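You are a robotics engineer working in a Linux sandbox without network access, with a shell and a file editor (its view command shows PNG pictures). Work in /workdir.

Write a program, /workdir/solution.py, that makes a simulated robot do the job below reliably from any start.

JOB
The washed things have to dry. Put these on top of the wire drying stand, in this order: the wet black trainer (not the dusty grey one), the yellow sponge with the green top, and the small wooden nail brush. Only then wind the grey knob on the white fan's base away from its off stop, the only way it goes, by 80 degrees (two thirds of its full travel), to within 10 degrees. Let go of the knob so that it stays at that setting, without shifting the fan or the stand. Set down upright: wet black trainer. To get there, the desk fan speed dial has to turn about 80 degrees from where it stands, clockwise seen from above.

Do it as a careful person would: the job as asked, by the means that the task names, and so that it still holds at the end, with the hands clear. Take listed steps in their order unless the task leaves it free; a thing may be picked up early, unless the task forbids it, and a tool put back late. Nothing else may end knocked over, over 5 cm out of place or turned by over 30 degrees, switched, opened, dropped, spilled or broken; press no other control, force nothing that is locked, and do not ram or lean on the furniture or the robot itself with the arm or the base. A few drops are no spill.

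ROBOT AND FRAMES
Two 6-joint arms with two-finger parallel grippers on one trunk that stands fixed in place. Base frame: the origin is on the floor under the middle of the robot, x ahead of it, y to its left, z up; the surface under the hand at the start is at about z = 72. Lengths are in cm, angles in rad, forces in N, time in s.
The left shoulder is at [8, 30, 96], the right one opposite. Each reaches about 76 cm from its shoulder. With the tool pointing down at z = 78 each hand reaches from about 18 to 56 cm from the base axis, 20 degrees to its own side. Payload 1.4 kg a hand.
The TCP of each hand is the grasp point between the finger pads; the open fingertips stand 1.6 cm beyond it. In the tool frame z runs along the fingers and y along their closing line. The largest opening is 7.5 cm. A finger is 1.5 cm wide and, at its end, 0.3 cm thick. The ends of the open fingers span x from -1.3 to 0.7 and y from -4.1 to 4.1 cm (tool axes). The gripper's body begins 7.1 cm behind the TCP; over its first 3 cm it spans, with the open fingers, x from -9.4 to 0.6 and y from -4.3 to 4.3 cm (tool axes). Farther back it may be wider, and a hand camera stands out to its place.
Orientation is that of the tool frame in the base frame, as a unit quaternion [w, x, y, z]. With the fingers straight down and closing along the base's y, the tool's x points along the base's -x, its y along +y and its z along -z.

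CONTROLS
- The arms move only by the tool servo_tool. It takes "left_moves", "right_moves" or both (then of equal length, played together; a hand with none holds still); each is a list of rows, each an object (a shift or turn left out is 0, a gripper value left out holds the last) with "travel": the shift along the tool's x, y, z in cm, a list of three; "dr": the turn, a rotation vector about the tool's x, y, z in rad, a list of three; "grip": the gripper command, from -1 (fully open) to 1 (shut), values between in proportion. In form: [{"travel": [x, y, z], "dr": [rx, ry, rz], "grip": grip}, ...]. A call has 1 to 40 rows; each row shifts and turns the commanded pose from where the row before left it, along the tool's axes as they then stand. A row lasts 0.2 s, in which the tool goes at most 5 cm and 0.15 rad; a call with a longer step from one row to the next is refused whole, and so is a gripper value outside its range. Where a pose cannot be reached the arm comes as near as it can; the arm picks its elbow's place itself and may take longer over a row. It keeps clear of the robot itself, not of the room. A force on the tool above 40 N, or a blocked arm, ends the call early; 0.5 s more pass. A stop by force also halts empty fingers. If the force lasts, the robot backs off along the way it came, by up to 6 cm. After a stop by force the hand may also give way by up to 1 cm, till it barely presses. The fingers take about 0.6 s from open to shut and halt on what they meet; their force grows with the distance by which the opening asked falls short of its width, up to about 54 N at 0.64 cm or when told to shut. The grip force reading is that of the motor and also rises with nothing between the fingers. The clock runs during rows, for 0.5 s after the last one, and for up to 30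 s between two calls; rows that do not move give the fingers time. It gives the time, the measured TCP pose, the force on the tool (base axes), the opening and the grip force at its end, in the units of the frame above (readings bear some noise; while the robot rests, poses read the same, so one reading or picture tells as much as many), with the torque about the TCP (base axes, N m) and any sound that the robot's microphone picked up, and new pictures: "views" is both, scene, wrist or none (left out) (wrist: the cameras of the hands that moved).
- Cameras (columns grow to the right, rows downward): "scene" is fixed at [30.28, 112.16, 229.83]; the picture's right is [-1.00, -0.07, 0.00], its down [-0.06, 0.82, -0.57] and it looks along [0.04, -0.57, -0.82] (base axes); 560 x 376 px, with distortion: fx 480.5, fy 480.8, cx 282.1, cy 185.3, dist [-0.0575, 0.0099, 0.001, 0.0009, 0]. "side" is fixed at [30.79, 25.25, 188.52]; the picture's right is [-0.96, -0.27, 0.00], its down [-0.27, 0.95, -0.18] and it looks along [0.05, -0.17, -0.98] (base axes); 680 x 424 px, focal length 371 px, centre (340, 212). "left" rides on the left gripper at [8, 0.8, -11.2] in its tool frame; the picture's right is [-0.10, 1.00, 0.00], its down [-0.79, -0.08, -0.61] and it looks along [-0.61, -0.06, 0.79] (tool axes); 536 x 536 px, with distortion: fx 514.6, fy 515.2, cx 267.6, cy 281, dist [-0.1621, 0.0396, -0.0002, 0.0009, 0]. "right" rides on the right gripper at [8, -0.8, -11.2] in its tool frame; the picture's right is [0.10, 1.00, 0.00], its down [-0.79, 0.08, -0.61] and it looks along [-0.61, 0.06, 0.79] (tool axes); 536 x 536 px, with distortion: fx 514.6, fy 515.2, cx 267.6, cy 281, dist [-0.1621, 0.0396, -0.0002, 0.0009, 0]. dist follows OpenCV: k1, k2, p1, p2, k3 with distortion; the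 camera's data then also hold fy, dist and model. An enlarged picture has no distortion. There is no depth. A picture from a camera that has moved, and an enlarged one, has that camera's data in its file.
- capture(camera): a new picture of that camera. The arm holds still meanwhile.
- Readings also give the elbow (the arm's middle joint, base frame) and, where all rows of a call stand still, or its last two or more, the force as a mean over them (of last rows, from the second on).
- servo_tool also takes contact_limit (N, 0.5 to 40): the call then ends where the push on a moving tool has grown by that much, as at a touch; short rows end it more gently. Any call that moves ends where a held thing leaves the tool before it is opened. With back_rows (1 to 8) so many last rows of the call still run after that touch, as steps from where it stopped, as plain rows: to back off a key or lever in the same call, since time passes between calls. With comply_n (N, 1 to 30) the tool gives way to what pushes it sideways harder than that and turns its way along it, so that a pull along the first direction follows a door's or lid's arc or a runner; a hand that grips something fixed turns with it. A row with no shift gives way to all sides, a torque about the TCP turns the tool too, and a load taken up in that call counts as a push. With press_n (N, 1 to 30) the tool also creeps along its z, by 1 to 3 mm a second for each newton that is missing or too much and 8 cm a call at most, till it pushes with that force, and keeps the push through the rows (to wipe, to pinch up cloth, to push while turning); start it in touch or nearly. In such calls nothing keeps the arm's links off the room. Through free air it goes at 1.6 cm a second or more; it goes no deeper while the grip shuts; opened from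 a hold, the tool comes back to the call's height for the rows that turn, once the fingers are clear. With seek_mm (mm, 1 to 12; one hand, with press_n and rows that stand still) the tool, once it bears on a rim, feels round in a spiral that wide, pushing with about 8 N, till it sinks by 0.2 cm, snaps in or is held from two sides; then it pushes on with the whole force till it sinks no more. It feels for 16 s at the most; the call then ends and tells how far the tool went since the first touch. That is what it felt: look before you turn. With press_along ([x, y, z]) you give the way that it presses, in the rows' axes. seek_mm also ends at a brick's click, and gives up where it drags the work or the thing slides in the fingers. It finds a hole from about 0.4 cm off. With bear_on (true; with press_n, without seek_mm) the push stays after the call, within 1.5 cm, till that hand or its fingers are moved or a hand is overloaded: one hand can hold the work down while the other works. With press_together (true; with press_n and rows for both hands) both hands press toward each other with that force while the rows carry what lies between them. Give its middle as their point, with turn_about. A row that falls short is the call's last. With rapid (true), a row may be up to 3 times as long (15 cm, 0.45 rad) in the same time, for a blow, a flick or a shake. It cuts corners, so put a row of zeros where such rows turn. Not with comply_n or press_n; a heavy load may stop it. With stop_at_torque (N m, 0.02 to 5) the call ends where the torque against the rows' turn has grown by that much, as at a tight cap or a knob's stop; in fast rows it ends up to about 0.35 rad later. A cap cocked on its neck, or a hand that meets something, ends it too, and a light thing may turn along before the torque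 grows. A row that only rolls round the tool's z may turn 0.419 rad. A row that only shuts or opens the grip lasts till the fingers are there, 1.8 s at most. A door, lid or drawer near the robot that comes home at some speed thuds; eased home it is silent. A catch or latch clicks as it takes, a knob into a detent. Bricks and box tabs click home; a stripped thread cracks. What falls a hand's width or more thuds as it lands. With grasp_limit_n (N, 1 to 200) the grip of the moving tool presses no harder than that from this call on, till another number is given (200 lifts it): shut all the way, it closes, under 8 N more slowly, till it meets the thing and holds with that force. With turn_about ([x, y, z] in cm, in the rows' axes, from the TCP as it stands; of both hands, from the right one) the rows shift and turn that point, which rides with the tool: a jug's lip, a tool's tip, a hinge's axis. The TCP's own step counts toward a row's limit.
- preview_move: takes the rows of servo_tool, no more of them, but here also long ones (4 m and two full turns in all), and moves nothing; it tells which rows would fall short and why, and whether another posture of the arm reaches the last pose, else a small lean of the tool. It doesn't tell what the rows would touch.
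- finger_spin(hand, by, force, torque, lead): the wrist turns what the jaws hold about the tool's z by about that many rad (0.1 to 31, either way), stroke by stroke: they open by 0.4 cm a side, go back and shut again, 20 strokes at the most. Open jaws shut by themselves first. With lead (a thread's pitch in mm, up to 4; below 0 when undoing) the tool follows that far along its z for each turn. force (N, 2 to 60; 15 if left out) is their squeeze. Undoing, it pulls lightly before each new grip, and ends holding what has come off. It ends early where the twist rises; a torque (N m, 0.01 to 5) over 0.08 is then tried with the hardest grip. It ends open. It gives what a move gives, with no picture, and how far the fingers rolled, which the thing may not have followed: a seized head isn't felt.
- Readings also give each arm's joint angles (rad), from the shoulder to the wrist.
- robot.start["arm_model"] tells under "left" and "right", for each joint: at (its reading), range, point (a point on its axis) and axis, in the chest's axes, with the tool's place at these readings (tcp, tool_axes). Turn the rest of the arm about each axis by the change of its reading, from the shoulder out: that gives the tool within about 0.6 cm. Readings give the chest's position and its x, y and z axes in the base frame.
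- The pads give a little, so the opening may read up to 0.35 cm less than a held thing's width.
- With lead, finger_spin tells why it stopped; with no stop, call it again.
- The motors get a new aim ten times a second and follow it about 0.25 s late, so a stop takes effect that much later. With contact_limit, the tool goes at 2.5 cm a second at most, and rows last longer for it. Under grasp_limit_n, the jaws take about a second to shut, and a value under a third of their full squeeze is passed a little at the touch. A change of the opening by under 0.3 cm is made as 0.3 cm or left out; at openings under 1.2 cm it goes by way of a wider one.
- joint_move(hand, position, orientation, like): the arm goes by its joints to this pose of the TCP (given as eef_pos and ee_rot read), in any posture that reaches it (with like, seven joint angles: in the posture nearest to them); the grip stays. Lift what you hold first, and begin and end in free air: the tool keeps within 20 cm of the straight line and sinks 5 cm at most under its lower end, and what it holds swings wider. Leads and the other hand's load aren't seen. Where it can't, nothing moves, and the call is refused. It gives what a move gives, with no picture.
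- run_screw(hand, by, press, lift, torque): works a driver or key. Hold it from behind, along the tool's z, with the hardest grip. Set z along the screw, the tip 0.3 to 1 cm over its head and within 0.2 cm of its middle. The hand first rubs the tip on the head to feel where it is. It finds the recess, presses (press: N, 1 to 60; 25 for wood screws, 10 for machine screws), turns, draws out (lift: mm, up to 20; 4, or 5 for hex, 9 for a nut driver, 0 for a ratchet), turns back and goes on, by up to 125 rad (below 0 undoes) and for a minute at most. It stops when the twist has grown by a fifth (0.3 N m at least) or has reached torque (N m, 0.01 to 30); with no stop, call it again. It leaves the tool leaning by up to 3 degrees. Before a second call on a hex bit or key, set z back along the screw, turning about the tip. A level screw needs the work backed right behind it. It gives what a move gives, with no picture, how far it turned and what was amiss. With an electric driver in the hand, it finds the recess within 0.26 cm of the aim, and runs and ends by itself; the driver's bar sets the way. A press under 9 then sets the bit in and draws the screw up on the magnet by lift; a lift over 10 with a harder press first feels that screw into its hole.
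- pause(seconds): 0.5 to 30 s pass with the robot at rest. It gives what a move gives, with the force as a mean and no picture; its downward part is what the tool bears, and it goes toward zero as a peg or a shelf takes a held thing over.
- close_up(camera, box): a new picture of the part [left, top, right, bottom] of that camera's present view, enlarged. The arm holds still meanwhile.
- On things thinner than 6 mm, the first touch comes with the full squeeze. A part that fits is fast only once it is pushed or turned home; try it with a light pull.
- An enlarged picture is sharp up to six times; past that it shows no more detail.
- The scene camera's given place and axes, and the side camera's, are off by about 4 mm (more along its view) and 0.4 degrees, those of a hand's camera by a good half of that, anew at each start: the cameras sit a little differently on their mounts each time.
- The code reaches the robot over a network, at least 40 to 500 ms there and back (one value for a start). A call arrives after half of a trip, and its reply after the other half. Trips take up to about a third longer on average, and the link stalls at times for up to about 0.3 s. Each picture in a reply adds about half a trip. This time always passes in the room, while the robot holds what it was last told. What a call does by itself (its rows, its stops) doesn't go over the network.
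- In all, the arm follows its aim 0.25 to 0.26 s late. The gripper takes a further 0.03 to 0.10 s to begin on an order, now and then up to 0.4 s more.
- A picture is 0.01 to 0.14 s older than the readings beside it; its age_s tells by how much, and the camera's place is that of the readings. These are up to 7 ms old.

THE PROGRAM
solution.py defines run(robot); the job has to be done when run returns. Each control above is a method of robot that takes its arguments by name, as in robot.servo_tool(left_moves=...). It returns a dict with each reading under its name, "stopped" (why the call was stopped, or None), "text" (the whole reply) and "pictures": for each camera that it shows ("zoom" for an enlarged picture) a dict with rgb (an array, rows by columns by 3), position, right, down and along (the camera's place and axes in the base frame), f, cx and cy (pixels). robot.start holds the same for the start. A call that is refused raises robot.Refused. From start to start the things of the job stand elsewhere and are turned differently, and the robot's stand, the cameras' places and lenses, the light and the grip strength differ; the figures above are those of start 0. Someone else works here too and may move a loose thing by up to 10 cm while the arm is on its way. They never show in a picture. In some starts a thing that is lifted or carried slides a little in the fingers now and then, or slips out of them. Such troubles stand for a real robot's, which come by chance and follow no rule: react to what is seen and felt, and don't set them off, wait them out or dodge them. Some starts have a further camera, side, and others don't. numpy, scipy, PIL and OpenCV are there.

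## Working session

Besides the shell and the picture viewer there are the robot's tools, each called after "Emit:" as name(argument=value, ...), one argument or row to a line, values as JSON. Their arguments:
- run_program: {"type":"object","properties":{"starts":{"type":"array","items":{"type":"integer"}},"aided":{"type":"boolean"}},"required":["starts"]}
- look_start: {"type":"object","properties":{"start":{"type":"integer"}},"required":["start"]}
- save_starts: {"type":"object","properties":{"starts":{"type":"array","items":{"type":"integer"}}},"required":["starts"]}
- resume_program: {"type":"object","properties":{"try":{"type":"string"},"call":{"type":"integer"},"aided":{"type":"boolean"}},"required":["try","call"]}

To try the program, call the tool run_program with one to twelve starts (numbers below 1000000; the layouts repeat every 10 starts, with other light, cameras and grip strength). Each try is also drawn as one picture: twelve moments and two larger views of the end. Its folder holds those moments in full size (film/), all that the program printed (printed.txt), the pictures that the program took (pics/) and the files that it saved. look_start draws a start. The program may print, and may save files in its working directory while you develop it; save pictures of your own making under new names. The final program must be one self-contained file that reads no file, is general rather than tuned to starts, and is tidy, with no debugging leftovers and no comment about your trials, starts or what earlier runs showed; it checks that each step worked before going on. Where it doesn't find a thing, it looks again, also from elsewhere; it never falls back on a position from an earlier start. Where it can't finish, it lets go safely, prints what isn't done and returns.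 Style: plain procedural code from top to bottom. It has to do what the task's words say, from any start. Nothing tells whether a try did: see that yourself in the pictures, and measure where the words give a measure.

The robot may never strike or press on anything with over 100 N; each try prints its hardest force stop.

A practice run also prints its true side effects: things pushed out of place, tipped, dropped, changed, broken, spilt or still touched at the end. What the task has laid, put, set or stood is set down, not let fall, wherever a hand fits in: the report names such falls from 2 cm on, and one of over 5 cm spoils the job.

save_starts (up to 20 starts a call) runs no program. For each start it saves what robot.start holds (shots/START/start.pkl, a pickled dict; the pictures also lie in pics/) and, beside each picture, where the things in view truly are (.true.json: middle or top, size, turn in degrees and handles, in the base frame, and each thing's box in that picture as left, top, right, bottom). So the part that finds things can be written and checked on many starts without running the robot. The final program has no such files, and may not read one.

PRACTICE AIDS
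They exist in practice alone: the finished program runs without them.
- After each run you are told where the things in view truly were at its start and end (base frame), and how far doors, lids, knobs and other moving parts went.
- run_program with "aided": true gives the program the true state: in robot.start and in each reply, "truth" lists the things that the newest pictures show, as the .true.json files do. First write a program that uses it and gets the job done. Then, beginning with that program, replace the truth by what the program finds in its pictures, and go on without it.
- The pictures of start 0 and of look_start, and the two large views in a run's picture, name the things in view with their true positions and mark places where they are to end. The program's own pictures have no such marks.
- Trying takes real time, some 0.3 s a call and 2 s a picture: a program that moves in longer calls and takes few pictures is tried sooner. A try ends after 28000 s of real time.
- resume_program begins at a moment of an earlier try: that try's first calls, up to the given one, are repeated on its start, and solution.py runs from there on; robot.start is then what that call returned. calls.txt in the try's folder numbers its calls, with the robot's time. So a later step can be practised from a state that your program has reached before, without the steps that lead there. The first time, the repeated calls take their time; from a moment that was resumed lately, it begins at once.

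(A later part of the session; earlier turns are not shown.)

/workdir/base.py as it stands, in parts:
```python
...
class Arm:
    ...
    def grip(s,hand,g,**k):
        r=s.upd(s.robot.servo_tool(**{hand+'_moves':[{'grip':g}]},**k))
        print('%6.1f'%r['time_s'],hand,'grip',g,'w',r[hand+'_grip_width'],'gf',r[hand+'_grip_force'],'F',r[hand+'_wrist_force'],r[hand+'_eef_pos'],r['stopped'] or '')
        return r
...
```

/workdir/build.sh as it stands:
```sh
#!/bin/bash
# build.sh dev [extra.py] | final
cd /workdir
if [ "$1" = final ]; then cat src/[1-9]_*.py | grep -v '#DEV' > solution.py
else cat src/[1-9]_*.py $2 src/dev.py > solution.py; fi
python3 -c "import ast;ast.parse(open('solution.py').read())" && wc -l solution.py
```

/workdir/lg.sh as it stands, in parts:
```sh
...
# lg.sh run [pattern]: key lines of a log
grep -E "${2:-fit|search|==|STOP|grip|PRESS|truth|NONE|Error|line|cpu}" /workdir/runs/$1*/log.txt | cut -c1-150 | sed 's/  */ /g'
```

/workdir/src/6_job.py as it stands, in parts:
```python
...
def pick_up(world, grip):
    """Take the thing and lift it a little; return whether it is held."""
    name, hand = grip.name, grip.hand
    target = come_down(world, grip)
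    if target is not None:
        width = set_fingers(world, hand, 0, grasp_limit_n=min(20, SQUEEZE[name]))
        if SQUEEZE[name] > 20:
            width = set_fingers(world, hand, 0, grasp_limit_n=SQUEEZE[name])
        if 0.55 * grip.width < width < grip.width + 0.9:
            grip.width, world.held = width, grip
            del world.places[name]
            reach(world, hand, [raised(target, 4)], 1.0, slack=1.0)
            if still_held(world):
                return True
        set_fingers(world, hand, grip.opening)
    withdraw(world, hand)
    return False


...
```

```bash
cd /workdir; cat src/3_vision.py src/dev.py
```

```text
# ---------------------------------------------------------------- seeing

COLOURS = ["table", "white", "charcoal", "black", "yellow", "green", "bristle", "wood", "wires",
           "rod", "casing", "cage", "blades", "spot", "grey", "pointer"]
KEY_COLOURS = {"trainer": ["charcoal"], "sponge": ["green", "yellow"], "brush": ["wood"],
               "stand": ["wires"], "fan": ["white"], "foot": ["white"], "knob": ["grey"],
               "collar": ["charcoal"]}
KEY_HEIGHTS = {"trainer": 5, "sponge": 3, "brush": 3, "stand": 12.6, "fan": 1.5}
HEADINGS = {"trainer": range(0, 360, 45), "sponge": range(0, 180, 45), "brush": range(0, 180, 45),
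            "stand": range(0, 180, 45), "fan": range(-120, 121, 20)}
RESTING_ROLLS = {"trainer": (0, 100, -100), "sponge": (0, 180, 90, -90), "brush": (0, 180, 90, -90)}
PART_OF = {"foot": "fan", "knob": "fan", "collar": "trainer"}
FAINT = ["bristle", "casing", "cage", "blades"]
RANGE = (20, 76), (-48, 62)
VIEW_RADII = {"trainer": 24, "sponge": 14, "brush": 14, "stand": 32, "fan": 32, "foot": 14, "knob": 2.8,
              "collar": 10}


def project(picture, points):
    """Where points lie in a picture, lens distortion included."""
    offset = points - picture["position"]
    depth = np.maximum(offset @ picture["along"], 1e-3)
    x, y = offset @ picture["right"] / depth, offset @ picture["down"] / depth
    k1, k2, p1, p2, k3 = picture.get("dist", np.zeros(5))
    r2 = np.minimum(x * x + y * y, 1.2)
    gain = 1 + r2 * (k1 + r2 * (k2 + r2 * k3))
    x, y = (x * gain + 2 * p1 * x * y + p2 * (r2 + 2 * x * x),
            y * gain + 2 * p2 * x * y + p1 * (r2 + 2 * y * y))
    return np.stack([picture["cx"] + picture["f"] * x,
                     picture["cy"] + picture.get("fy", picture["f"]) * y], -1)


def fill(view, image, points, value):
    """Paint the outline of a convex solid into an image of this view."""
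    seen = (points - view.position) @ view.lens
    pixels = (16 * seen[:, :2] / np.maximum(seen[:, 2:], 1.0)).astype(np.int32)
    if seen[:, 2].max() > 1:
        cv2.fillConvexPoly(image, cv2.convexHull(pixels), value, shift=4)


def ground(view, height):
    """The point at this height that each pixel of the view looks at."""
    reach = (height - view.position[2]) / np.minimum(view.rays[..., 2:], -1e-3)
    return view.position + view.rays * reach


def within(points, xs, ys):
    x, y = points[..., 0], points[..., 1]
    return (x > xs[0]) & (x < xs[1]) & (y > ys[0]) & (y < ys[1])


def disc(radius):
    return cv2.getStructuringElement(cv2.MORPH_ELLIPSE, (2 * max(1, round(radius)) + 1,) * 2)


def robot_mask(world, view):
    mask = np.zeros(view.rays.shape[:2], np.uint8)
    for hand in SHOULDERS:
        at, opening = station(world, hand), world.readings[hand + "_grip_width"]
        if np.linalg.norm(at[:3] - view.position) < 15:
            own = np.zeros_like(mask)
            for part in hand_parts(opening):
                fill(view, own, apply(tool_place(at), part), 1)
            mask |= cv2.dilate(own, disc(0.018 * view.focal))
            continue
        balls = hand_balls(opening)
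        centres = np.vstack([apply(tool_place(at), balls[:, :3]), arm_posture(hand, at[None])[0][0]])
        radii = np.pad(balls[:, 3] + 1.3, (0, len(centres) - len(balls)), constant_values=5.5)
        for centre, radius in zip(centres, radii):
            if (centre - view.position) @ view.axes[2] > 10:
                fill(view, mask, centre + radius * unit(np.arange(12) * 30 * DEG) @ view.axes, 1)
    if world.held:
        carried = tool_place(station(world, world.held.hand)) @ world.held.in_hand
        fill(view, mask, apply(carried, 1.2 * CORNERS[world.held.name]), 1)
    if ((TRUNK - view.position) @ view.axes[2]).min() > 10:
        fill(view, mask, TRUNK, 1)
    return mask


def things_mask(world, view, names):
    mask = np.zeros(view.valid.shape, np.uint8)
    for name in names:
        if (world.places[name][:3, 3] - view.position) @ view.axes[2] > 5:
            for _, part in MODELS[name]:
                fill(view, mask, apply(world.places[name], part), 1)
    return cv2.dilate(mask, disc(0.6 * view.scale)) > 0


def grade_colours(world, view, rgb):
    """For each colour, how much each pixel looks like it (-1 to 1), judged against the table."""
    def above(value, limit, width):
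        return np.clip((value - limit) / width, -1, 1)

    def every(*grades):
        return np.min(grades, 0)

    logs = np.log(cv2.GaussianBlur(rgb, (0, 0), 0.8) + 6)
    tones = np.dstack([logs[..., 0] - logs[..., 1], logs[..., 2] - logs[..., 1], logs[..., 1]])
    table = view.valid & within(ground(view, TABLE_Z), (24, 75), (-42, 70))
    table &= ~things_mask(world, view, world.places.keys() - {"stand"})
    samples = tones[table if table.sum() > 200 else view.valid]
    pinkness = samples[:, 0] + samples[:, 1]
    reference = np.median(samples[pinkness >= np.percentile(pinkness, 45)], 0)
    red, blue, light = np.moveaxis(tones - reference, -1, 0)

    pink = red + blue + 0.08 * light
    white = every(above(light, 0.45, 0.2), above(-red, 0.05, 0.05), above(blue, -0.2, 0.08))
    wood = every(above(light, 0.15, 0.2), above(-blue, 0.13, 0.08),
                 above(blue, -0.5, 0.1), above(red + 0.2 * light, -0.15, 0.08))
    sharp = np.log(rgb[..., 1] + 6)
    thin = cv2.morphologyEx(sharp, cv2.MORPH_TOPHAT, disc(0.6 * view.scale))
    mesh = cv2.morphologyEx(thin, cv2.MORPH_CLOSE, disc(1.1 * view.scale))
    mesh = np.log(cv2.morphologyEx(mesh, cv2.MORPH_OPEN, disc(1.1 * view.scale)) + 0.02)
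    wires = above(mesh - np.percentile(mesh[view.valid], 35), 0.5, 0.3)
    spot = cv2.morphologyEx(light, cv2.MORPH_BLACKHAT, disc(2.3 * view.scale))
    sky = cv2.dilate(above(blue - red, 0.42, 0.1), disc(1.0 * view.scale))
    view.light = light
    view.tones = tones - reference #DEV
    view.reference = reference #DEV
    return {
        "table": every(above(pink, -0.17, 0.06), above(blue, -0.15, 0.07), above(-red, -0.25, 0.1)),
        "white": white,
        "charcoal": every(above(-pink, 0.17, 0.06), above(-light, -0.5, 0.15),
                          above(red, -0.46, 0.06), above(blue, -0.24, 0.06)),
        "black": above(-light, 1.15, 0.4),
        "yellow": every(above(-blue, 0.3, 0.12), above(-pink, 0.35, 0.12), above(red, -0.4, 0.1)),
        "green": every(above(-red, 0.36, 0.12), above(-blue, 0.12, 0.08)),
        "bristle": 0.3 * np.maximum(wood, white),
        "wood": wood,
        "wires": wires,
        "rod": wires + 3 * above(thin, 0.3, 0.3) + 2,
        "casing": 0.3 * white,
        "cage": 0.1 * np.maximum(wires, white),
        "blades": 0.1 * np.maximum(wires, white) + 0.4 * (sky + 1),
        "spot": 4 * every(above(spot, 0.42, 0.2), above(light + spot, 0.5, 0.2)) + 3,
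        "grey": above(-light, -np.percentile(light[view.valid], [4, 55]).mean(), 0.15),
        "pointer": 0 * light,
    }


def make_view(world, picture, centre, radius, size=220):
    """Re-aim a picture at a ball of this radius, undistorted, with the robot masked out."""
    position = np.array(picture["position"], float)
    distance = np.linalg.norm(centre - position)
    along = (centre - position) / distance
    right = np.cross(picture["down"], along)
    right /= np.linalg.norm(right)
    axes = np.array([right, np.cross(along, right), along])
    scale, middle = size / 2 / radius, (size - 1) / 2
    focal = scale * distance
    rows, columns = (np.mgrid[:size, :size] - middle) / focal
    view = SimpleNamespace(position=position, axes=axes, scale=scale, focal=focal,
                           lens=axes.T @ [[focal, 0, 0], [0, focal, 0], [middle, middle, 1]],
                           rays=np.dstack([columns, rows, np.ones_like(rows)]) @ axes)
    pixels = project(picture, position + view.rays).astype(np.float32)
    height, width = picture["rgb"].shape[:2]
    view.valid = within(pixels, (1, width - 2), (1, height - 2)) & (robot_mask(world, view) == 0)
    if view.valid.sum() < 500:
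        return None
    smooth = cv2.GaussianBlur(picture["rgb"].astype(np.float32), (0, 0), 0.4 * picture["f"] / focal)
    view.rgb = cv2.remap(smooth, pixels, None, cv2.INTER_LINEAR, borderMode=cv2.BORDER_REPLICATE)
    grades = grade_colours(world, view, view.rgb)
    view.grades = np.array([0 * view.light] + [grades[colour] for colour in COLOURS], np.float32)
    return view


def grade_of(view, colours):
    return view.grades[[1 + COLOURS.index(colour) for colour in colours]].max(0)


def visible(world, view, name, place):
    """The pixels in which neither the robot nor another known thing stands before this one."""
    def stands_before(other):
        if other == "stand":
            return place[2, 3] < STAND_Z - 4
        offset = (world.places[other] - place)[:3, 3]
        return name == "stand" or offset @ (view.position - place[:3, 3]) > 0

    others = world.places.keys() - {PART_OF.get(name, name)}
    return view.valid & ~things_mask(world, view, filter(stands_before, others))


def paint(view, name, place):
    """An image that holds, for each pixel, the colour of the model's part seen there."""
    labels = np.zeros(view.valid.shape, np.uint8)
    from_above = (view.position - place[:3, 3]) @ place[:3, 2] > 0
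    for colour, part in MODELS[name][::1 if from_above else -1]:
        fill(view, labels, apply(place, part), 1 + COLOURS.index(colour))
    return labels


def fit(world, views, name, guesses, steps):
    """Move each guessed place until the model covers its colours; return the best and its quality.

    The quality (up to 1) tells how well the thing stands out from what lies around it.
    """
    masks = [visible(world, view, name, guesses[0]) for view in views]
    grades = [(view.grades * mask).ravel() for view, mask in zip(views, masks)]
    pixels = np.arange(masks[0].size)
    steps = np.array(steps, float)

    def changed(guess, change):
        # Shifts go along the thing's own axes or, if all three are free, along those of the view.
        ways = views[0].axes if steps[:3].all() else turn(-UP * bearing(guess[:3, 0]))
        return nudged(guess, change[:3] @ ways, change[3:], middle_of(name, guess))

    def cover(guess, change):
        if (abs(change) > 4 * steps).any():
            return -1e9
        place = changed(guess, change)
        return sum(grade[paint(view, name, place).ravel() * np.intp(len(pixels)) + pixels].sum()
                   for view, grade in zip(views, grades))

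    def settle(guess, change, share, trials):
        more, value = climb(lambda x: cover(guess, change + x), share * steps, trials)
        return value, guess, change + more

    found = [(0, guess, np.zeros(6)) for guess in guesses]
    for keep, share, trials in ((None, 1, 35), (3, -0.7, 100), (1, 0.4, 400), (1, -0.3, 400)):
        found = sorted((settle(*start, share, trials) for _, *start in found[:keep]),
                       key=lambda result: -result[0])
    place = changed(*found[0][1:])
    inner, outer, shown = [], [], 0.0
    for view, mask in zip(views, masks):
        labels = paint(view, name, place)
        body = ~np.isin(labels, [0] + [1 + COLOURS.index(colour) for colour in FAINT])
        ring = (cv2.dilate(np.uint8(body), disc(2 * view.scale)) > 0) & (labels == 0) & mask
        inner.append(np.take_along_axis(view.grades, labels[None], 0)[0][body & mask])
        outer.append((grade_of(view, ["table"]) - grade_of(view, KEY_COLOURS[name]))[ring] / 2)
        shown = max(shown, len(inner[-1]) / max(1, body.sum()))
    inner, outer = np.concatenate(inner), np.concatenate(outer)
    if shown < 0.25 or len(outer) < 50:
        return place, 0.0
    return place, (inner.clip(-1, 1).mean() + outer.mean()) / 2


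def fit_near(world, name, place, pictures, steps):
    """Fit a thing close to a given place."""
    views = [make_view(world, picture, middle_of(name, place), VIEW_RADII[name])
             for picture in pictures if picture]
    views = [view for view in views if view]
    return fit(world, views, name, [place], steps) if views else (place, 0.0)


def hunches(view, name, height, count):
    """The likeliest points for the thing's middle, at this height, within the arms' range."""
    points = ground(view, height)
    grade = grade_of(view, KEY_COLOURS[name]) * view.valid
    width = 0.17 * np.ptp(CORNERS[name][:, 1]) * view.scale
    around = (grade_of(view, ["table"]) - grade) * view.valid
    heat = cv2.GaussianBlur(grade, (0, 0), width) + 0.4 * cv2.GaussianBlur(around, (0, 0), 3 * width)
    heat[~(view.valid & within(points, *RANGE))] = -9
    for _ in range(count):
        peak = np.unravel_index(heat.argmax(), heat.shape)
        if heat[peak] > 0:
            yield points[peak]
        heat[np.linalg.norm(points - points[peak], axis=-1) < 0.45 * VIEW_RADII[name]] = -9


def search(world, pictures, name):
    """Look for a thing in these pictures: turned any way, upright or not, on table or stand."""
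    wide = []
    for picture in pictures:
        distance = np.linalg.norm(picture["position"] - [48, 0, TABLE_Z])
        wide.append(make_view(world, picture, picture["position"] + distance * picture["along"],
                              distance * min(0.65, picture["cx"] / picture["f"]), 440))
    supports = [TABLE_Z, STAND_Z] if name in world.handled else [TABLE_Z]
    rolls = RESTING_ROLLS[name] if name in world.handled else [0]
    best = (None, 0.0)
    for support in supports:
        points = []
        for view in filter(None, wide):
            for point in hunches(view, name, support + KEY_HEIGHTS[name], 4):
                if all(np.linalg.norm(point - other) > 4 for other in points):
                    points.append(point)
        for point in points:
            if support == STAND_Z and stand_margin(world, point) < -3:
                continue
            centre = point + UP * 14 * (name == "fan")
            views = [make_view(world, picture, centre, VIEW_RADII[name]) for picture in pictures]
            views = list(filter(None, views))
            for roll in rolls if views else []:
                guesses = [resting(name, [*point[:2], support], heading * DEG, roll * DEG)
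                           for heading in HEADINGS[name]]
                place, quality = fit(world, views, name, guesses, [2, 2, 0, 0, 0, 0.3])
                quality -= 0.04 * (roll != 0)
                if quality > best[1] and within(place[:3, 3], *RANGE):
                    best = place, quality
    return best




# ================= DEV HARNESS
import pickle as _pk, time as _tm, traceback as _tb
_LOG=open('log.txt','w'); _T={}; _REC=[]; _IMS=[]; _S={'pic':None}
def log(*a): print(*a,file=_LOG,flush=True)
_KEY={'collar':'wet trainer','trainer':'wet trainer','brush':'nail brush','stand':'wire drying stand','sponge':'sponge','fan':'desk fan speed dial','knob':'desk fan speed dial','foot':'desk fan speed dial'}
def _true(n):
    T=_T; t=T.get(_KEY[n])
    if t is None: return None
    if n=='sponge': c=np.array(t['corners'])[:,:2]; D=(c[:,None]-c).reshape(-1,2); d=np.linalg.norm(D,axis=1); yaw=bearing(D[abs(d-9).argmin()]) if abs(d-9).min()<abs(d-6).min()+.1 else bearing(D[abs(d-6).argmin()])+np.pi/2; z=t['centre'][2]-1.6
    elif n in('fan','knob','foot'): yaw=(T.get('desk fan',{'yaw':-129})['yaw']+90)*DEG-(n=='knob')*t['now']*DEG; z=72
    else: yaw=t.get('yaw',0)*DEG; z=t['foot_top_z'][0]
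    return place_at(np.array([*t['centre'][:2],z])+6*unit(yaw)*(n in('fan','foot')),turn(UP*yaw))
def _err(n,P):
    Q=_true(n)
    if Q is None or P is None: return ''
    return 'err %s tilt %s'%(np.r_[(P-Q)[:3,3],wrap(bearing(P[:3,0])-bearing(Q[:3,0]),2*np.pi if n in('trainer','collar','fan','knob','foot') else np.pi)/DEG].round(1),_T[_KEY[n]].get('tilt'))
np.set_printoptions(suppress=True)
def _st(s): return ' '.join('%.1f'%v for v in np.r_[s[:3],s[3:]/DEG])
_call=call
def call(world,control,**a):
    r=_call(world,control,**a)
    for t in r.get('truth',[]):
        if 'centre' in t:
            o=_T.get(t['name'])
            if o and t['name'] in _KEY.values() and (np.linalg.norm(np.subtract(o['centre'],t['centre']))>.09 or abs(o.get('now',0)-t.get('now',0))>.4): log('      truth',t['name'],t['centre'],t.get('yaw',''),t.get('tilt',''),t.get('now',''))
            _T[t['name']]=t
    if control=='servo_tool':
        h='left' if 'left_moves' in a else 'right'; rows=a[h+'_moves']
        log('%6.1f'%r['time_s'],h[0],'n%d'%len(rows),('grip %.2f'%rows[0]['grip']) if 'grip' in rows[0] else 'PRESS' if 'press_n' in a else '',_st(station(world,h)),'w',r[h+'_grip_width'],'F',np.round(r[h+'_wrist_force']).astype(int),('STOP '+r['stopped'][:75]) if r['stopped'] else '',r.get('sound',''))
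    elif r.get('pictures'):
        for k,p in r['pictures'].items():
            p=dict(p); p['jpg']=cv2.imencode('.png' if a.get('camera') in SHOULDERS else '.jpg',p.pop('rgb'))[1]
            _REC.append(dict(camera=a.get('camera'),key=k,pic=p,T=dict(_T),places=dict(world.places),held=world.held and dict(vars(world.held)),r={k:v for k,v in world.readings.items() if k not in('pictures','truth','text','arm_model')}))
    return r
_fit=fit
def fit(world,views,name,guesses,*a,**k):
    P,q=_fit(world,views,name,guesses,*a,**k)
    if len(guesses)==1 or name=='knob':
        log('   fit',name,'#%d'%(len(_REC)-1),'q %.2f'%q,'up',(P[:2,2]/DEG).round(0),'moved %.1f'%shifted_by(name,guesses[0],P),_err(name,P))
        for v in views:
            im=np.clip(v.rgb[:,:,::-1]*1.3,0,255).astype(np.uint8); im[~v.valid]//=2
            im[cv2.morphologyEx(paint(v,name,P),cv2.MORPH_GRADIENT,np.ones((2,2),np.uint8))>0]=(0,255,0)
            im=cv2.resize(im,(220,220)); cv2.putText(im,'%d %s %.2f'%(len(_REC)-1,name,q),(2,12),0,.45,(0,255,255)); _IMS.append(im)
    return P,q
_search=search
def search(world,pictures,name,*a,**k):
    P,q=_search(world,pictures,name,*a,**k); log('   search',name,'#%d'%(len(_REC)-1),'q %.2f'%q,P is not None and (P[:3,3].round(1),P[:3,2].round(1)),_err(name,P)); return P,q
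_plan_spot=plan_spot
def plan_spot(world,grips,*a,**k):
    s=_plan_spot(world,grips,*a,**k); log('== plan',grips[0].name,s and (s.grip.hand,_st(s.grip.station),'%.1f'%s.grip.merit,'->',_st(s.station),'%.1f'%s.merit)); return s
_plan_path=plan_path
def plan_path(world,hand,goal,*a,**k):
    p=_plan_path(world,hand,goal,*a,**k); log('   path',' > '.join(_st(s) for s in p) if p else 'NONE to '+_st(goal)); return p
_run=run
def run(robot):
    for t in robot.start.get('truth',[]):
        if 'centre' in t: _T[t['name']]=t
    t0=_tm.process_time()
    try: _run(robot)
    except Exception: log(_tb.format_exc()); print(_tb.format_exc()[-600:])
    log('cpu',_tm.process_time()-t0); _pk.dump(_REC,open('rec.pkl','wb'))
    if _IMS:
        while len(_IMS)%8: _IMS.append(0*_IMS[0])
        cv2.imwrite('fits.jpg',np.vstack([np.hstack(_IMS[i:i+8]) for i in range(0,len(_IMS),8)]))
```

```bash
cd /workdir; grep -n "== plan" runs/013_start11/log.txt; awk '/== plan.*sponge/{f=1} f' runs/013_start11/log.txt | cut -c1-190 | sed 's/  */ /g' | head -70
```

```text
8:== plan trainer ('left', '32.0 39.3 77.8 -64.0 8.0 28.0', '4.2', '->', '57.3 14.1 90.6 -46.8 8.0 28.0', '12.2')
19:== plan trainer ('left', '33.5 40.7 77.8 -57.9 -8.0 40.0', '3.5', '->', '57.1 11.1 90.6 -56.8 -8.0 40.0', '9.6')
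55:== plan sponge ('right', '34.5 -17.3 74.3 9.0 0.0 28.0', '3.6', '->', '53.6 -3.7 87.1 12.7 0.0 28.0', '14.6')
== plan sponge ('right', '34.5 -17.3 74.3 9.0 0.0 28.0', '3.6', '->', '53.6 -3.7 87.1 12.7 0.0 28.0', '14.6')
 102.2 r n1 grip -1.00 21.1 -33.0 100.0 -10.0 -0.1 15.1 w 7.5 F [1 1 0] 
 path 38.9 -21.1 91.9 3.2 -0.0 21.9 > 39.0 -21.0 91.7 3.9 0.0 22.0 > 31.7 -17.7 82.8 9.0 0.0 28.0
 106.6 r n13 31.6 -17.8 82.8 9.1 0.1 27.5 w 7.5 F [3 0 0] 
 fit sponge #11 q 0.90 up [0. 0.] moved 0.7 err [0. 0. 0.6 1.1] tilt None
 109.2 r n4 33.9 -17.0 80.8 9.2 -0.0 27.7 w 7.5 F [0 2 0] 
 110.3 r n1 34.4 -16.9 80.3 9.4 0.0 28.4 w 7.5 F [-2 -1 1] 
 fit sponge #12 q 0.93 up [0. 0.] moved 0.3 err [-0.2 -0.2 0.6 0.8] tilt None
 112.3 r n1 grip -1.00 34.4 -16.9 80.3 9.4 0.0 28.4 w 7.5 F [-2 0 1] 
 113.7 r n2 34.4 -17.0 79.5 9.3 0.2 28.8 w 7.5 F [1 1 1] 
 115.1 r n2 34.0 -17.2 78.6 9.2 -0.0 28.0 w 7.5 F [0 0 2] 
 116.3 r n1 33.9 -17.2 78.1 9.3 -0.1 27.9 w 7.5 F [0 0 2] 
 117.9 r n2 34.0 -17.2 76.5 9.3 -0.1 28.0 w 7.5 F [0 0 2] 
 119.4 r n2 34.0 -17.1 75.2 9.1 -0.1 27.8 w 7.5 F [0 0 3] 
 120.5 r n1 34.0 -17.1 75.0 9.0 0.1 28.1 w 7.5 F [0 0 2] 
 fit sponge #13 q 0.78 up [0. 0.] moved 0.5 err [-0.1 0.1 0.3 2.2] tilt None
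 truth sponge [34.3, -17.3, 73.6] 
 124.3 r n1 grip 1.00 34.0 -17.1 74.9 9.0 0.2 28.5 w 4.85 F [1 1 1] 
 truth sponge [33.5, -17.7, 76.6] 
 126.3 r n5 33.3 -17.5 78.2 9.1 -0.4 26.8 w 4.52 F [ 0 0 -3] 
 path 38.9 -12.5 90.7 12.9 -0.4 26.8 > 51.9 -4.8 91.5 12.5 0.0 28.0 > 53.6 -3.7 91.6 12.7 0.0 28.0
 truth sponge [54.4, -4.1, 91.0] 
 131.4 r n18 54.0 -3.8 92.7 12.6 0.4 28.8 w 4.52 F [-11 -7 -3] 
 truth sponge [54.2, -3.8, 89.8] 
 132.7 r n2 53.8 -3.6 91.6 12.7 0.1 28.3 w 4.52 F [-6 -4 -2] 
 truth sponge [54.1, -3.8, 89.8] 
 fit stand #15 q 0.84 up [0. 0.] moved 0.2 err [ 0.1 -0.1 0. 0.6] tilt 0
 truth sponge [54.3, -3.8, 86.4] 
 139.7 r n22 PRESS 53.9 -3.4 87.7 12.7 0.4 29.0 w 4.54 F [5 2 5] 
 truth sponge [54.4, -3.7, 86.4] 
 141.6 r n1 grip -0.69 54.0 -3.5 88.1 12.7 0.5 29.2 w 6.35 F [-5 -3 0] 
 truth sponge [51.6, -4.3, 92.9] 
 144.3 r n9 51.2 -4.0 94.6 13.0 -0.2 27.6 w 6.35 F [7 4 2] 
 path 36.3 -18.3 97.2 1.7 -0.1 21.4 > 22.5 -31.5 99.7 -8.8 0.0 15.6 > 21.0 -33.0 100.0 -10.0 0.0 15.0
 truth sponge [21.0, -32.7, 98.9] 
 148.7 r n15 20.9 -32.8 100.4 -10.2 -0.0 15.4 w 6.35 F [2 2 2] 
 truth sponge [21.0, -32.7, 98.8] 
 fit sponge #17 q -0.01 up [-0. -0.] moved 9.8 err [ 37.2 36.2 -12.4 38.3] tilt None
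 search sponge #19 q 0.00 False 
 155.1 l n1 grip -1.00 21.1 33.3 100.1 9.5 -0.5 15.6 w 7.5 F [2 1 1] 
 path 26.9 22.5 101.9 -11.7 -0.3 22.5 > 32.7 12.0 103.7 -32.6 0.0 29.1 > 33.4 10.6 103.9 -35.3 0.0 30.0
 158.6 l n11 33.1 11.0 103.8 -34.3 -0.1 29.3 w 7.5 F [-3 3 -4] 
 search sponge #20 q 0.00 False 
 160.8 l n1 grip -1.00 33.1 11.0 103.9 -34.3 -0.0 29.4 w 7.5 F [-2 2 -2] 
 path 33.3 10.5 103.4 -34.9 -0.0 28.6 > 33.7 9.4 102.3 -35.9 -0.0 26.9 > 35.8 2.2 95.3 -43.0 0.0 15.0
 163.3 l n6 35.9 1.9 95.6 -43.3 -0.1 16.0 w 7.5 F [-5 5 -3] 
 search sponge #21 q 0.00 False 
 165.6 l n1 grip -1.00 35.9 1.8 95.6 -43.4 -0.2 16.0 w 7.5 F [-4 4 -2] 
 path 35.8 2.2 95.6 -43.0 -0.2 16.0 > 34.0 10.6 95.4 -33.0 -0.1 15.5 > 32.2 18.7 95.3 -23.4 0.0 15.0
 168.4 l n7 32.4 18.6 95.3 -23.8 0.5 14.1 w 7.5 F [ 4 -2 2] 
 search sponge #22 q 0.24 (array([39.2, 8.1, 75. ]), array([0.8, 0.5, 0. ])) err [ 18.2 40.8 -22.2 -47.6] tilt None
 path 25.2 27.6 98.2 -2.5 0.3 14.7 > 21.6 32.3 99.8 8.4 0.0 15.0 > 21.0 33.0 100.0 10.0 0.0 15.0
 truth sponge [20.9, -32.7, 98.8] 
 174.2 l n8 21.2 33.2 100.1 10.3 -0.1 15.7 w 7.5 F [3 0 2] 
 truth sponge [24.1, -23.3, 9.4] 
 175.3 r n1 grip -1.00 20.7 -32.8 100.4 -10.3 0.0 15.5 w 7.45 F [1 0 2] 
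 path 20.7 -31.8 100.3 -6.9 0.0 14.4 > 20.8 -24.8 99.9 16.8 0.0 6.7 > 20.9 -18.7 99.5 37.2 0.0 0.0
 truth sponge [25.1, -21.5, 3.3] 
 178.3 r n9 20.6 -18.8 99.4 37.0 0.3 -0.1 w 7.45 F [-2 -3 -3] 
 search sponge #23 q 0.46 (array([ 21.1, -19.8, 75.2]), array([ 0., 0., -1.])) err [-4. 1.7 73.5 64.2] tilt None
 path 20.8 -25.0 99.7 16.5 0.1 6.4 > 21.0 -32.1 100.0 -7.0 0.0 14.1 > 21.0 -33.0 100.0 -10.0 0.0 15.0
 185.0 r n9 21.2 -32.9 100.2 -9.5 -0.2 14.5 w 7.45 F [1 2 1] 
 186.2 l n1 grip -1.00 21.1 33.2 100.0 10.3 -0.1 15.6 w 7.5 F [1 0 2] 
 path 21.1 32.5 100.0 8.0 -0.1 14.8 > 21.1 27.9 99.9 -7.2 -0.1 9.8 > 20.9 18.7 99.5 -37.2 0.0 0.0
 189.5 l n9 20.6 18.6 99.4 -36.9 -0.3 0.3 w 7.5 F [-4 3 -4] 
 search sponge #24 q 0.31 (array([22.1, 14.3, 75.2]), array([ 0., 0., -1.])) err [-3. 35.8 73.5 67. ] tilt None
 path 20.8 27.7 99.8 -7.3 -0.1 9.6 > 21.0 32.4 100.0 8.2 0.0 14.4 > 21.0 33.0 100.0 10.0 0.0 15.0
 196.8 l n9 21.3 32.9 100.3 9.4 0.4 14.6 w 7.5 F [2 3 3] 
 197.9 r n1 grip -1.00 21.2 -32.9 100.2 -9.6 -0.2 14.5 w 7.45 F [1 1 1] 
 path 22.3 -32.8 100.2 -9.2 -0.2 13.6 > 30.0 -32.1 99.8 -5.8 -0.1 6.6 > 37.3 -31.4 99.5 -2.6 0.0 0.0
```

```bash
cd /workdir; for s in 12 15 8 13 16 9 14; do echo "--- $s"; awk '/== plan.*sponge/{f=1} f' runs/013_start$s/log.txt | cut -c1-150 | sed 's/  */ /g' | grep -A5 -m1 PRESS; done
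```

```text
--- 12
 108.8 r n22 PRESS 62.9 -4.0 87.1 12.7 0.6 43.5 w 4.15 F [ 0 -1 5] 
 truth sponge [64.7, -3.5, 86.4] 
 109.8 r n1 grip -0.69 62.6 -4.1 86.4 12.8 0.4 42.9 w 6.36 F [-5 -4 1] 
 truth sponge [59.7, -4.7, 92.7] 
 112.4 r n10 57.6 -5.4 93.0 13.0 -0.5 40.5 w 6.36 F [8 4 1] 
 path 40.9 -18.0 96.2 2.5 -0.3 28.8 > 22.7 -31.7 99.7 -8.9 0.0 16.2 > 21.0 -33.0 100.0 -10.0 0.0 15.0
--- 15
 101.5 r n22 PRESS 48.4 -3.0 87.3 95.8 -1.8 27.6 w 4.69 F [1 0 4] 
 truth sponge [48.1, -2.2, 86.4] 
 102.7 r n1 grip -0.73 48.3 -3.0 86.8 95.9 -1.2 27.4 w 6.5 F [-1 0 1] 
 truth sponge [48.0, -4.7, 93.0] 
 105.2 r n9 48.3 -5.7 93.5 96.1 0.3 26.5 w 6.5 F [-3 -1 -3] 
 path 35.4 -18.6 96.6 45.9 0.2 21.0 > 21.9 -32.1 99.8 -6.4 0.0 15.4 > 21.0 -33.0 100.0 -10.0 0.0 15.0
--- 8
 94.4 r n22 PRESS 41.1 -1.5 87.1 87.6 -0.5 20.7 w 4.62 F [0 0 4] 
 truth sponge [41.2, -0.6, 86.4] 
 95.4 r n1 grip -0.71 41.1 -1.5 86.9 87.7 -0.4 20.5 w 6.45 F [1 0 3] 
 truth sponge [40.6, -2.5, 92.7] 
 97.8 r n9 40.6 -3.6 93.3 88.0 1.6 18.9 w 6.45 F [ 0 1 -2] 
 path 31.0 -17.9 96.6 40.1 0.8 17.0 > 22.0 -31.5 99.6 -5.0 0.0 15.2 > 21.0 -33.0 100.0 -10.0 0.0 15.0
--- 13
 158.8 r n22 PRESS 62.7 -3.1 87.5 20.1 0.4 43.8 w 4.83 F [5 3 4] 
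 truth sponge [62.9, -3.0, 86.4] 
 160.6 r n1 grip -0.77 62.8 -3.0 87.8 20.2 0.4 44.3 w 6.64 F [3 2 1] 
 truth sponge [62.9, -3.1, 86.4] 
 163.7 r n11 57.6 -5.4 93.8 20.6 -0.3 40.4 w 6.64 F [10 5 2] 
 path 39.8 -18.8 96.8 5.7 -0.2 28.0 > 22.8 -31.6 99.7 -8.4 0.0 16.3 > 21.0 -33.0 100.0 -10.0 0.0 15.0
--- 16
 123.0 r n22 PRESS 52.2 -4.2 86.7 68.0 -1.1 29.2 w 4.89 F [0 0 2] 
 truth sponge [52.2, -3.8, 86.4] 
 124.2 r n1 grip -0.78 52.1 -4.2 86.1 68.1 -1.0 29.0 w 6.69 F [ 0 -1 1] 
 truth sponge [51.8, -3.8, 86.4] 
 127.0 r n9 51.1 -6.9 93.2 67.9 -0.4 27.8 w 6.69 F [-2 0 -1] 
 path 36.4 -19.6 96.5 30.0 -0.2 21.5 > 22.7 -31.5 99.6 -5.6 0.0 15.7 > 21.0 -33.0 100.0 -10.0 0.0 15.0
--- 9
 139.7 r n22 PRESS 53.4 -3.9 86.9 37.3 -0.1 29.2 w 5.03 F [0 1 4] 
 truth sponge [54.9, -2.7, 86.4] 
 141.1 r n1 grip -0.74 53.4 -3.9 87.1 37.4 -0.2 29.4 w 6.53 F [2 1 1] 
 truth sponge [54.6, -2.8, 86.4] 
 143.7 r n9 51.2 -5.6 93.3 37.0 0.2 27.5 w 6.53 F [7 3 1] 
 path 36.4 -19.0 96.6 13.9 0.1 21.4 > 22.9 -31.3 99.6 -7.0 0.0 15.8 > 21.0 -33.0 100.0 -10.0 0.0 15.0
--- 14
 94.7 r n22 PRESS 58.0 -7.5 87.7 21.7 -0.1 43.8 w 4.88 F [ 0 -1 4] 
 95.7 r n1 grip -0.78 57.9 -7.5 87.5 21.8 -0.1 43.5 w 6.68 F [-1 0 2] 
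 98.3 r n10 53.4 -9.3 94.2 22.0 -0.1 41.8 w 6.68 F [6 3 0] 
 path 37.7 -20.8 97.0 6.6 -0.1 28.7 > 22.8 -31.7 99.7 -8.3 0.0 16.4 > 21.0 -33.0 100.0 -10.0 0.0 15.0
 102.2 r n15 20.8 -32.6 100.6 -10.4 0.0 15.2 w 6.68 F [ 0 3 -1] 
 fit sponge #14 q 0.79 up [ 0. -0.] moved 0.9 err [ 0.2 0.1 -0. 0.3] tilt None
```

```bash
cd /workdir; python - <<'E'
import re
p='src/6_job.py'; s=open(p).read()
s=s.replace("            grip.width, world.held = width, grip\n","            world.held = grip\n")
open(p,'w').write(s)
E
./build.sh dev
```

```text
1226 solution.py
```

Emit:
run_program(
  starts=[40,41,42,43,44,45,46,47,48,49],
  aided=true,
)

```text
start 40: the program ran to its end; ended at 345 s after 176 calls; force stops 0; side effects: none; picture: runs/014_start40/film.png
truly, at the start (base frame, cm): wet trainer middle [39.6, 39.9, 77.5], turned -78.0 degrees; wire drying stand top [57.4, 5.8, 84.8], turned -154.0 degrees; sponge middle [38.1, -32.7, 73.6]; nail brush middle [31.5, 12.0, 73.7], turned 63.0 degrees; desk fan speed dial middle [61.3, -28.2, 76.7], turned to 0.0 degrees (shut 0.0, open 120.0); desk fan vanes middle [63.5, -30.0, 98.5], turned to -0.6 degrees (shut 0.0, open 180.0); desk fan middle [66.7, -32.6, 91.9], turned -129.0 degrees; wire drying stand middle [57.4, 5.8, 78.4], turned -154.0 degrees
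truly, at the end (base frame, cm): wet trainer middle [61.2, 7.4, 90.3], turned -47.0 degrees; wire drying stand top [57.4, 5.8, 84.8], turned -153.0 degrees; sponge middle [53.6, -2.9, 86.4]; nail brush middle [47.6, 3.8, 86.5], turned -82.0 degrees; desk fan speed dial middle [61.3, -28.2, 76.7], turned to 78.5 degrees (shut 0.0, open 120.0); desk fan vanes middle [63.5, -30.0, 98.5], turned to 90380.7 degrees (shut 0.0, open 180.0)
truly, parts that move: desk fan speed dial turns from 0 (shut) to 120 (open) degrees: 0 at the start, 0 to 78.5 on the way, 78.5 at the end; desk fan vanes turns from 0 (shut) to 180 (open) degrees: -0.6 at the start, -0.6 to 90380.7 on the way, 90380.7 at the end
Done: trainer, sponge and brush are on the stand, and the knob is set.

start 41: the program ran to its end; ended at 256 s after 122 calls; force stops 0; side effects: none; picture: runs/014_start41/film.png
truly, at the start (base frame, cm): wet trainer middle [33.0, 32.4, 77.5], turned -66.0 degrees; wire drying stand top [58.2, 3.7, 84.8], turned -93.0 degrees; sponge middle [34.2, -17.0, 73.6]; nail brush middle [38.3, 10.6, 73.7], turned 118.0 degrees; desk fan speed dial middle [61.3, -28.2, 76.7], turned to 0.0 degrees (shut 0.0, open 120.0); desk fan vanes middle [63.5, -30.0, 98.5], turned to -0.6 degrees (shut 0.0, open 180.0); desk fan middle [66.7, -32.6, 91.9], turned -129.0 degrees; wire drying stand middle [58.2, 3.7, 78.4], turned -93.0 degrees
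truly, at the end (base frame, cm): wet trainer middle [57.2, 8.3, 90.3], turned -24.0 degrees; wire drying stand top [58.2, 3.7, 84.8], turned -93.0 degrees; sponge middle [51.1, -1.0, 86.4]; nail brush middle [58.9, -4.7, 86.5], turned 141.0 degrees; desk fan speed dial middle [61.3, -28.1, 76.7], turned to 78.2 degrees (shut 0.0, open 120.0); desk fan vanes middle [63.5, -29.9, 98.5], turned to 87175.0 degrees (shut 0.0, open 180.0)
truly, parts that move: desk fan speed dial turns from 0 (shut) to 120 (open) degrees: 0 at the start, 0 to 78.2 on the way, 78.2 at the end; desk fan vanes turns from 0 (shut) to 180 (open) degrees: -0.6 at the start, -0.6 to 87175 on the way, 87175 at the end
Done: trainer, sponge and brush are on the stand, and the knob is set.

start 42: the program ran to its end; ended at 480 s after 215 calls; force stops 0; side effects: none; picture: runs/014_start42/film.png
truly, at the start (base frame, cm): wet trainer middle [42.0, 41.7, 77.5], turned -95.0 degrees; wire drying stand top [60.4, 4.9, 84.8], turned -96.0 degrees; sponge middle [46.3, -22.0, 73.6]; nail brush middle [35.2, 1.8, 73.7], turned 12.0 degrees; desk fan speed dial middle [66.3, -28.2, 76.7], turned to 0.0 degrees (shut 0.0, open 120.0); desk fan vanes middle [68.5, -30.0, 98.5], turned to -0.6 degrees (shut 0.0, open 180.0); desk fan middle [71.7, -32.6, 91.9], turned -129.0 degrees; wire drying stand middle [60.4, 4.9, 78.4], turned -96.0 degrees
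truly, at the end (base frame, cm): wet trainer middle [61.9, 11.7, 90.3], turned -28.0 degrees; wire drying stand top [60.4, 4.9, 84.8], turned -96.0 degrees; sponge middle [63.4, -2.3, 86.4]; nail brush middle [53.0, -0.7, 86.5], turned 63.0 degrees; desk fan speed dial middle [66.3, -28.1, 76.7], turned to 59.9 degrees (shut 0.0, open 120.0)
truly, parts that move: desk fan speed dial turns from 0 (shut) to 120 (open) degrees: 0 at the start, 0 to 66.9 on the way, 59.9 at the end; desk fan vanes turns from 0 (shut) to 180 (open) degrees: -0.6 at the start, -0.6 to 283133 on the way, 283133 at the end
Not done: knob set (the knob stands 20 degrees off its setting).

start 43: the program ran to its end; ended at 269 s after 120 calls; force stops 0; side effects: none; picture: runs/014_start43/film.png
truly, at the start (base frame, cm): wet trainer middle [49.3, 30.1, 77.5], turned 180.0 degrees; wire drying stand top [58.8, 0.8, 84.8], turned -180.0 degrees; sponge middle [33.5, -22.6, 73.6]; nail brush middle [28.6, 0.5, 73.7], turned 42.0 degrees; desk fan speed dial middle [61.3, -28.2, 76.7], turned to 0.0 degrees (shut 0.0, open 120.0); desk fan vanes middle [63.5, -30.0, 98.5], turned to -0.6 degrees (shut 0.0, open 180.0); desk fan middle [66.7, -32.6, 91.9], turned -129.0 degrees; wire drying stand middle [58.8, 0.8, 78.4], turned -180.0 degrees
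truly, at the end (base frame, cm): wet trainer middle [48.5, 0.9, 90.3], turned 93.0 degrees; wire drying stand top [58.8, 0.8, 84.8], turned -180.0 degrees; sponge middle [60.9, -3.5, 86.4]; nail brush middle [58.0, 7.6, 86.5], turned 143.0 degrees; desk fan speed dial middle [61.3, -28.1, 76.7], turned to 78.6 degrees (shut 0.0, open 120.0); desk fan vanes middle [63.5, -30.0, 98.5], turned to 98709.4 degrees (shut 0.0, open 180.0)
truly, parts that move: desk fan speed dial turns from 0 (shut) to 120 (open) degrees: 0 at the start, 0 to 78.6 on the way, 78.6 at the end; desk fan vanes turns from 0 (shut) to 180 (open) degrees: -0.6 at the start, -0.6 to 98709.4 on the way, 98709.4 at the end
Done: trainer, sponge and brush are on the stand, and the knob is set.

start 44: the program ran to its end; ended at 255 s after 141 calls; force stops 0; side effects: none; picture: runs/014_start44/film.png
truly, at the start (base frame, cm): wet trainer middle [32.7, 36.1, 77.5], turned 26.0 degrees; wire drying stand top [53.4, -0.4, 84.8], turned 166.0 degrees; sponge middle [29.0, -14.1, 73.6]; nail brush middle [27.9, 9.2, 73.7], turned -127.0 degrees; desk fan speed dial middle [56.3, -33.2, 76.7], turned to 0.0 degrees (shut 0.0, open 120.0); desk fan vanes middle [58.5, -35.0, 98.5], turned to -0.6 degrees (shut 0.0, open 180.0); desk fan middle [61.7, -37.6, 91.9], turned -129.0 degrees; wire drying stand middle [53.4, -0.4, 78.4], turned 166.0 degrees; desk fan cord middle [76.3, -47.8, 73.2]
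truly, at the end (base frame, cm): wet trainer middle [52.9, 7.2, 90.3], turned -16.0 degrees; wire drying stand top [53.5, -0.4, 84.8], turned 166.0 degrees; sponge middle [59.5, -9.0, 86.4]; nail brush middle [47.5, -4.1, 86.5], turned 159.0 degrees; desk fan speed dial middle [56.3, -33.1, 76.7], turned to 80.7 degrees (shut 0.0, open 120.0); desk fan vanes middle [58.5, -34.9, 98.5], turned to 149846.1 degrees (shut 0.0, open 180.0); desk fan middle [61.7, -37.6, 91.9], turned -130.0 degrees
truly, parts that move: desk fan speed dial turns from 0 (shut) to 120 (open) degrees: 0 at the start, 0 to 80.7 on the way, 80.7 at the end; desk fan vanes turns from 0 (shut) to 180 (open) degrees: -0.6 at the start, -0.6 to 149846 on the way, 149846 at the end
Done: trainer, sponge and brush are on the stand, and the knob is set.

start 45: the program ran to its end; ended at 274 s after 146 calls; force stops 0; side effects: none; picture: runs/014_start45/film.png
truly, at the start (base frame, cm): wet trainer middle [51.5, 33.1, 77.5], turned -178.0 degrees; wire drying stand top [53.1, 4.3, 84.8], turned -80.0 degrees; sponge middle [38.5, -26.2, 73.6]; nail brush middle [29.2, 6.0, 73.7], turned 65.0 degrees; desk fan speed dial middle [61.3, -28.2, 76.7], turned to 0.0 degrees (shut 0.0, open 120.0); desk fan vanes middle [63.5, -30.0, 98.5], turned to -0.6 degrees (shut 0.0, open 180.0); desk fan middle [66.7, -32.6, 91.9], turned -129.0 degrees; wire drying stand middle [53.1, 4.3, 78.4], turned -80.0 degrees
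truly, at the end (base frame, cm): wet trainer middle [51.8, 9.0, 90.3], turned 168.0 degrees; wire drying stand top [53.1, 4.3, 84.8], turned -80.0 degrees; sponge middle [48.6, -3.3, 86.4]; nail brush middle [57.3, -4.4, 86.5], turned 35.0 degrees; desk fan speed dial middle [61.3, -28.2, 76.7], turned to 83.1 degrees (shut 0.0, open 120.0); desk fan vanes middle [63.5, -30.0, 98.5], turned to 161875.6 degrees (shut 0.0, open 180.0)
truly, parts that move: desk fan speed dial turns from 0 (shut) to 120 (open) degrees: 0 at the start, 0 to 83.1 on the way, 83.1 at the end; desk fan vanes turns from 0 (shut) to 180 (open) degrees: -0.6 at the start, -0.6 to 161876 on the way, 161876 at the end
Done: trainer, sponge and brush are on the stand, and the knob is set.

start 46: the program ran to its end; ended at 453 s after 204 calls; force stops 0; side effects: none; picture: runs/014_start46/film.png
truly, at the start (base frame, cm): wet trainer middle [53.0, 39.5, 77.5], turned 133.0 degrees; wire drying stand top [49.1, 2.7, 84.8], turned 91.0 degrees; sponge middle [29.5, -24.0, 73.6]; nail brush middle [29.2, 13.4, 73.7], turned -105.0 degrees; desk fan speed dial middle [61.3, -28.2, 76.7], turned to 0.0 degrees (shut 0.0, open 120.0); desk fan vanes middle [63.5, -30.0, 98.5], turned to -0.6 degrees (shut 0.0, open 180.0); desk fan middle [66.7, -32.6, 91.9], turned -129.0 degrees; wire drying stand middle [49.1, 2.7, 78.4], turned 91.0 degrees
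truly, at the end (base frame, cm): wet trainer middle [40.8, 0.8, 90.3], turned 85.0 degrees; wire drying stand top [49.2, 2.7, 84.8], turned 91.0 degrees; sponge middle [54.1, -2.8, 86.4]; nail brush middle [28.4, 13.8, 73.7], turned -104.0 degrees; desk fan speed dial middle [61.3, -28.2, 76.7], turned to 0.0 degrees (shut 0.0, open 120.0); desk fan vanes middle [63.5, -30.0, 98.5], turned to -0.6 degrees (shut 0.0, open 180.0); wire drying stand middle [49.2, 2.7, 78.4], turned 91.0 degrees
truly, parts that move: desk fan speed dial turns from 0 (shut) to 120 (open) degrees: 0 at the start, 0 to 0 on the way, 0 at the end; desk fan vanes turns from 0 (shut) to 180 (open) degrees: -0.6 at the start, -0.6 to -0.6 on the way, -0.6 at the end
Not done: brush on the stand, knob set (the brush did not stay in the hand or on the stand).

start 47: the program ran to its end; ended at 252 s after 141 calls; force stops 0; side effects: none; picture: runs/014_start47/film.png
truly, at the start (base frame, cm): wet trainer middle [43.2, 36.4, 77.5], turned 170.0 degrees; wire drying stand top [58.0, 5.5, 84.8], turned 83.0 degrees; sponge middle [44.2, -23.5, 73.6]; nail brush middle [36.4, 16.0, 73.7], turned 152.0 degrees; desk fan speed dial middle [66.3, -28.2, 76.7], turned to 0.0 degrees (shut 0.0, open 120.0); desk fan vanes middle [68.5, -30.0, 98.5], turned to -0.6 degrees (shut 0.0, open 180.0); wire drying stand middle [58.0, 5.5, 78.4], turned 83.0 degrees; desk fan middle [71.7, -32.6, 91.9], turned -129.0 degrees
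truly, at the end (base frame, cm): wet trainer middle [55.7, 13.0, 90.3], turned 134.0 degrees; wire drying stand top [58.0, 5.5, 84.8], turned 83.0 degrees; sponge middle [62.1, -3.0, 86.4]; nail brush middle [50.6, -0.8, 86.5], turned 114.0 degrees; desk fan speed dial middle [66.3, -28.2, 76.7], turned to 81.5 degrees (shut 0.0, open 120.0)
truly, parts that move: desk fan speed dial turns from 0 (shut) to 120 (open) degrees: 0 at the start, 0 to 81.5 on the way, 81.5 at the end; desk fan vanes turns from 0 (shut) to 180 (open) degrees: -0.6 at the start, -0.6 to 138824 on the way, 138824 at the end
Done: trainer, sponge and brush are on the stand, and the knob is set.

start 48: the program ran to its end; ended at 253 s after 120 calls; force stops 0; side effects: none; picture: runs/014_start48/film.png
truly, at the start (base frame, cm): wet trainer middle [36.9, 36.9, 77.5], turned 47.0 degrees; wire drying stand top [49.9, 3.6, 84.8], turned 176.0 degrees; sponge middle [30.0, -29.0, 73.6]; nail brush middle [24.9, 5.3, 73.7], turned 91.0 degrees; desk fan speed dial middle [56.3, -28.2, 76.7], turned to 0.0 degrees (shut 0.0, open 120.0); wire drying stand middle [49.9, 3.6, 78.4], turned 176.0 degrees; desk fan vanes middle [58.5, -30.0, 98.5], turned to -0.6 degrees (shut 0.0, open 180.0); desk fan middle [61.7, -32.6, 91.9], turned -129.0 degrees
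truly, at the end (base frame, cm): wet trainer middle [56.9, 4.1, 90.3], turned -65.0 degrees; wire drying stand top [49.9, 3.6, 84.8], turned 177.0 degrees; sponge middle [43.5, -1.3, 86.4]; nail brush middle [41.7, 9.6, 86.5], turned 118.0 degrees; desk fan speed dial middle [56.3, -28.2, 76.7], turned to 78.5 degrees (shut 0.0, open 120.0); desk fan vanes middle [58.5, -30.0, 98.5], turned to 92652.3 degrees (shut 0.0, open 180.0); desk fan middle [61.7, -32.6, 91.9], turned -129.0 degrees
truly, parts that move: desk fan speed dial turns from 0 (shut) to 120 (open) degrees: 0 at the start, 0 to 78.5 on the way, 78.5 at the end; desk fan vanes turns from 0 (shut) to 180 (open) degrees: -0.6 at the start, -0.6 to 92652.3 on the way, 92652.3 at the end
Done: trainer, sponge and brush are on the stand, and the knob is set.

start 49: the program ran to its end; ended at 454 s after 205 calls; force stops 0; side effects: none; picture: runs/014_start49/film.png
truly, at the start (base frame, cm): wet trainer middle [46.7, 40.6, 77.5], turned -136.0 degrees; wire drying stand top [51.6, 4.8, 84.8], turned 89.0 degrees; sponge middle [28.9, -14.9, 73.6]; nail brush middle [29.2, 14.9, 73.7], turned 52.0 degrees; desk fan speed dial middle [61.3, -28.2, 76.7], turned to 0.0 degrees (shut 0.0, open 120.0); desk fan vanes middle [63.5, -30.0, 98.5], turned to -0.6 degrees (shut 0.0, open 180.0); desk fan middle [66.7, -32.6, 91.9], turned -129.0 degrees; wire drying stand middle [51.6, 4.8, 78.4], turned 89.0 degrees
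truly, at the end (base frame, cm): wet trainer middle [52.4, 13.2, 90.3], turned 145.0 degrees; wire drying stand top [51.6, 4.8, 84.8], turned 89.0 degrees; sponge middle [55.3, -3.0, 86.4]; nail brush middle [44.7, 3.6, 86.5], turned 77.0 degrees; desk fan speed dial middle [61.4, -28.3, 76.7], turned to 68.4 degrees (shut 0.0, open 120.0); desk fan vanes middle [63.6, -30.1, 98.5], turned to 489900.6 degrees (shut 0.0, open 180.0)
truly, parts that move: desk fan speed dial turns from 0 (shut) to 120 (open) degrees: 0 at the start, 0 to 69.5 on the way, 68.4 at the end; desk fan vanes turns from 0 (shut) to 180 (open) degrees: -0.6 at the start, -0.6 to 489901 on the way, 489901 at the end
Not done: knob set (the knob stands 9 degrees off its setting).
```

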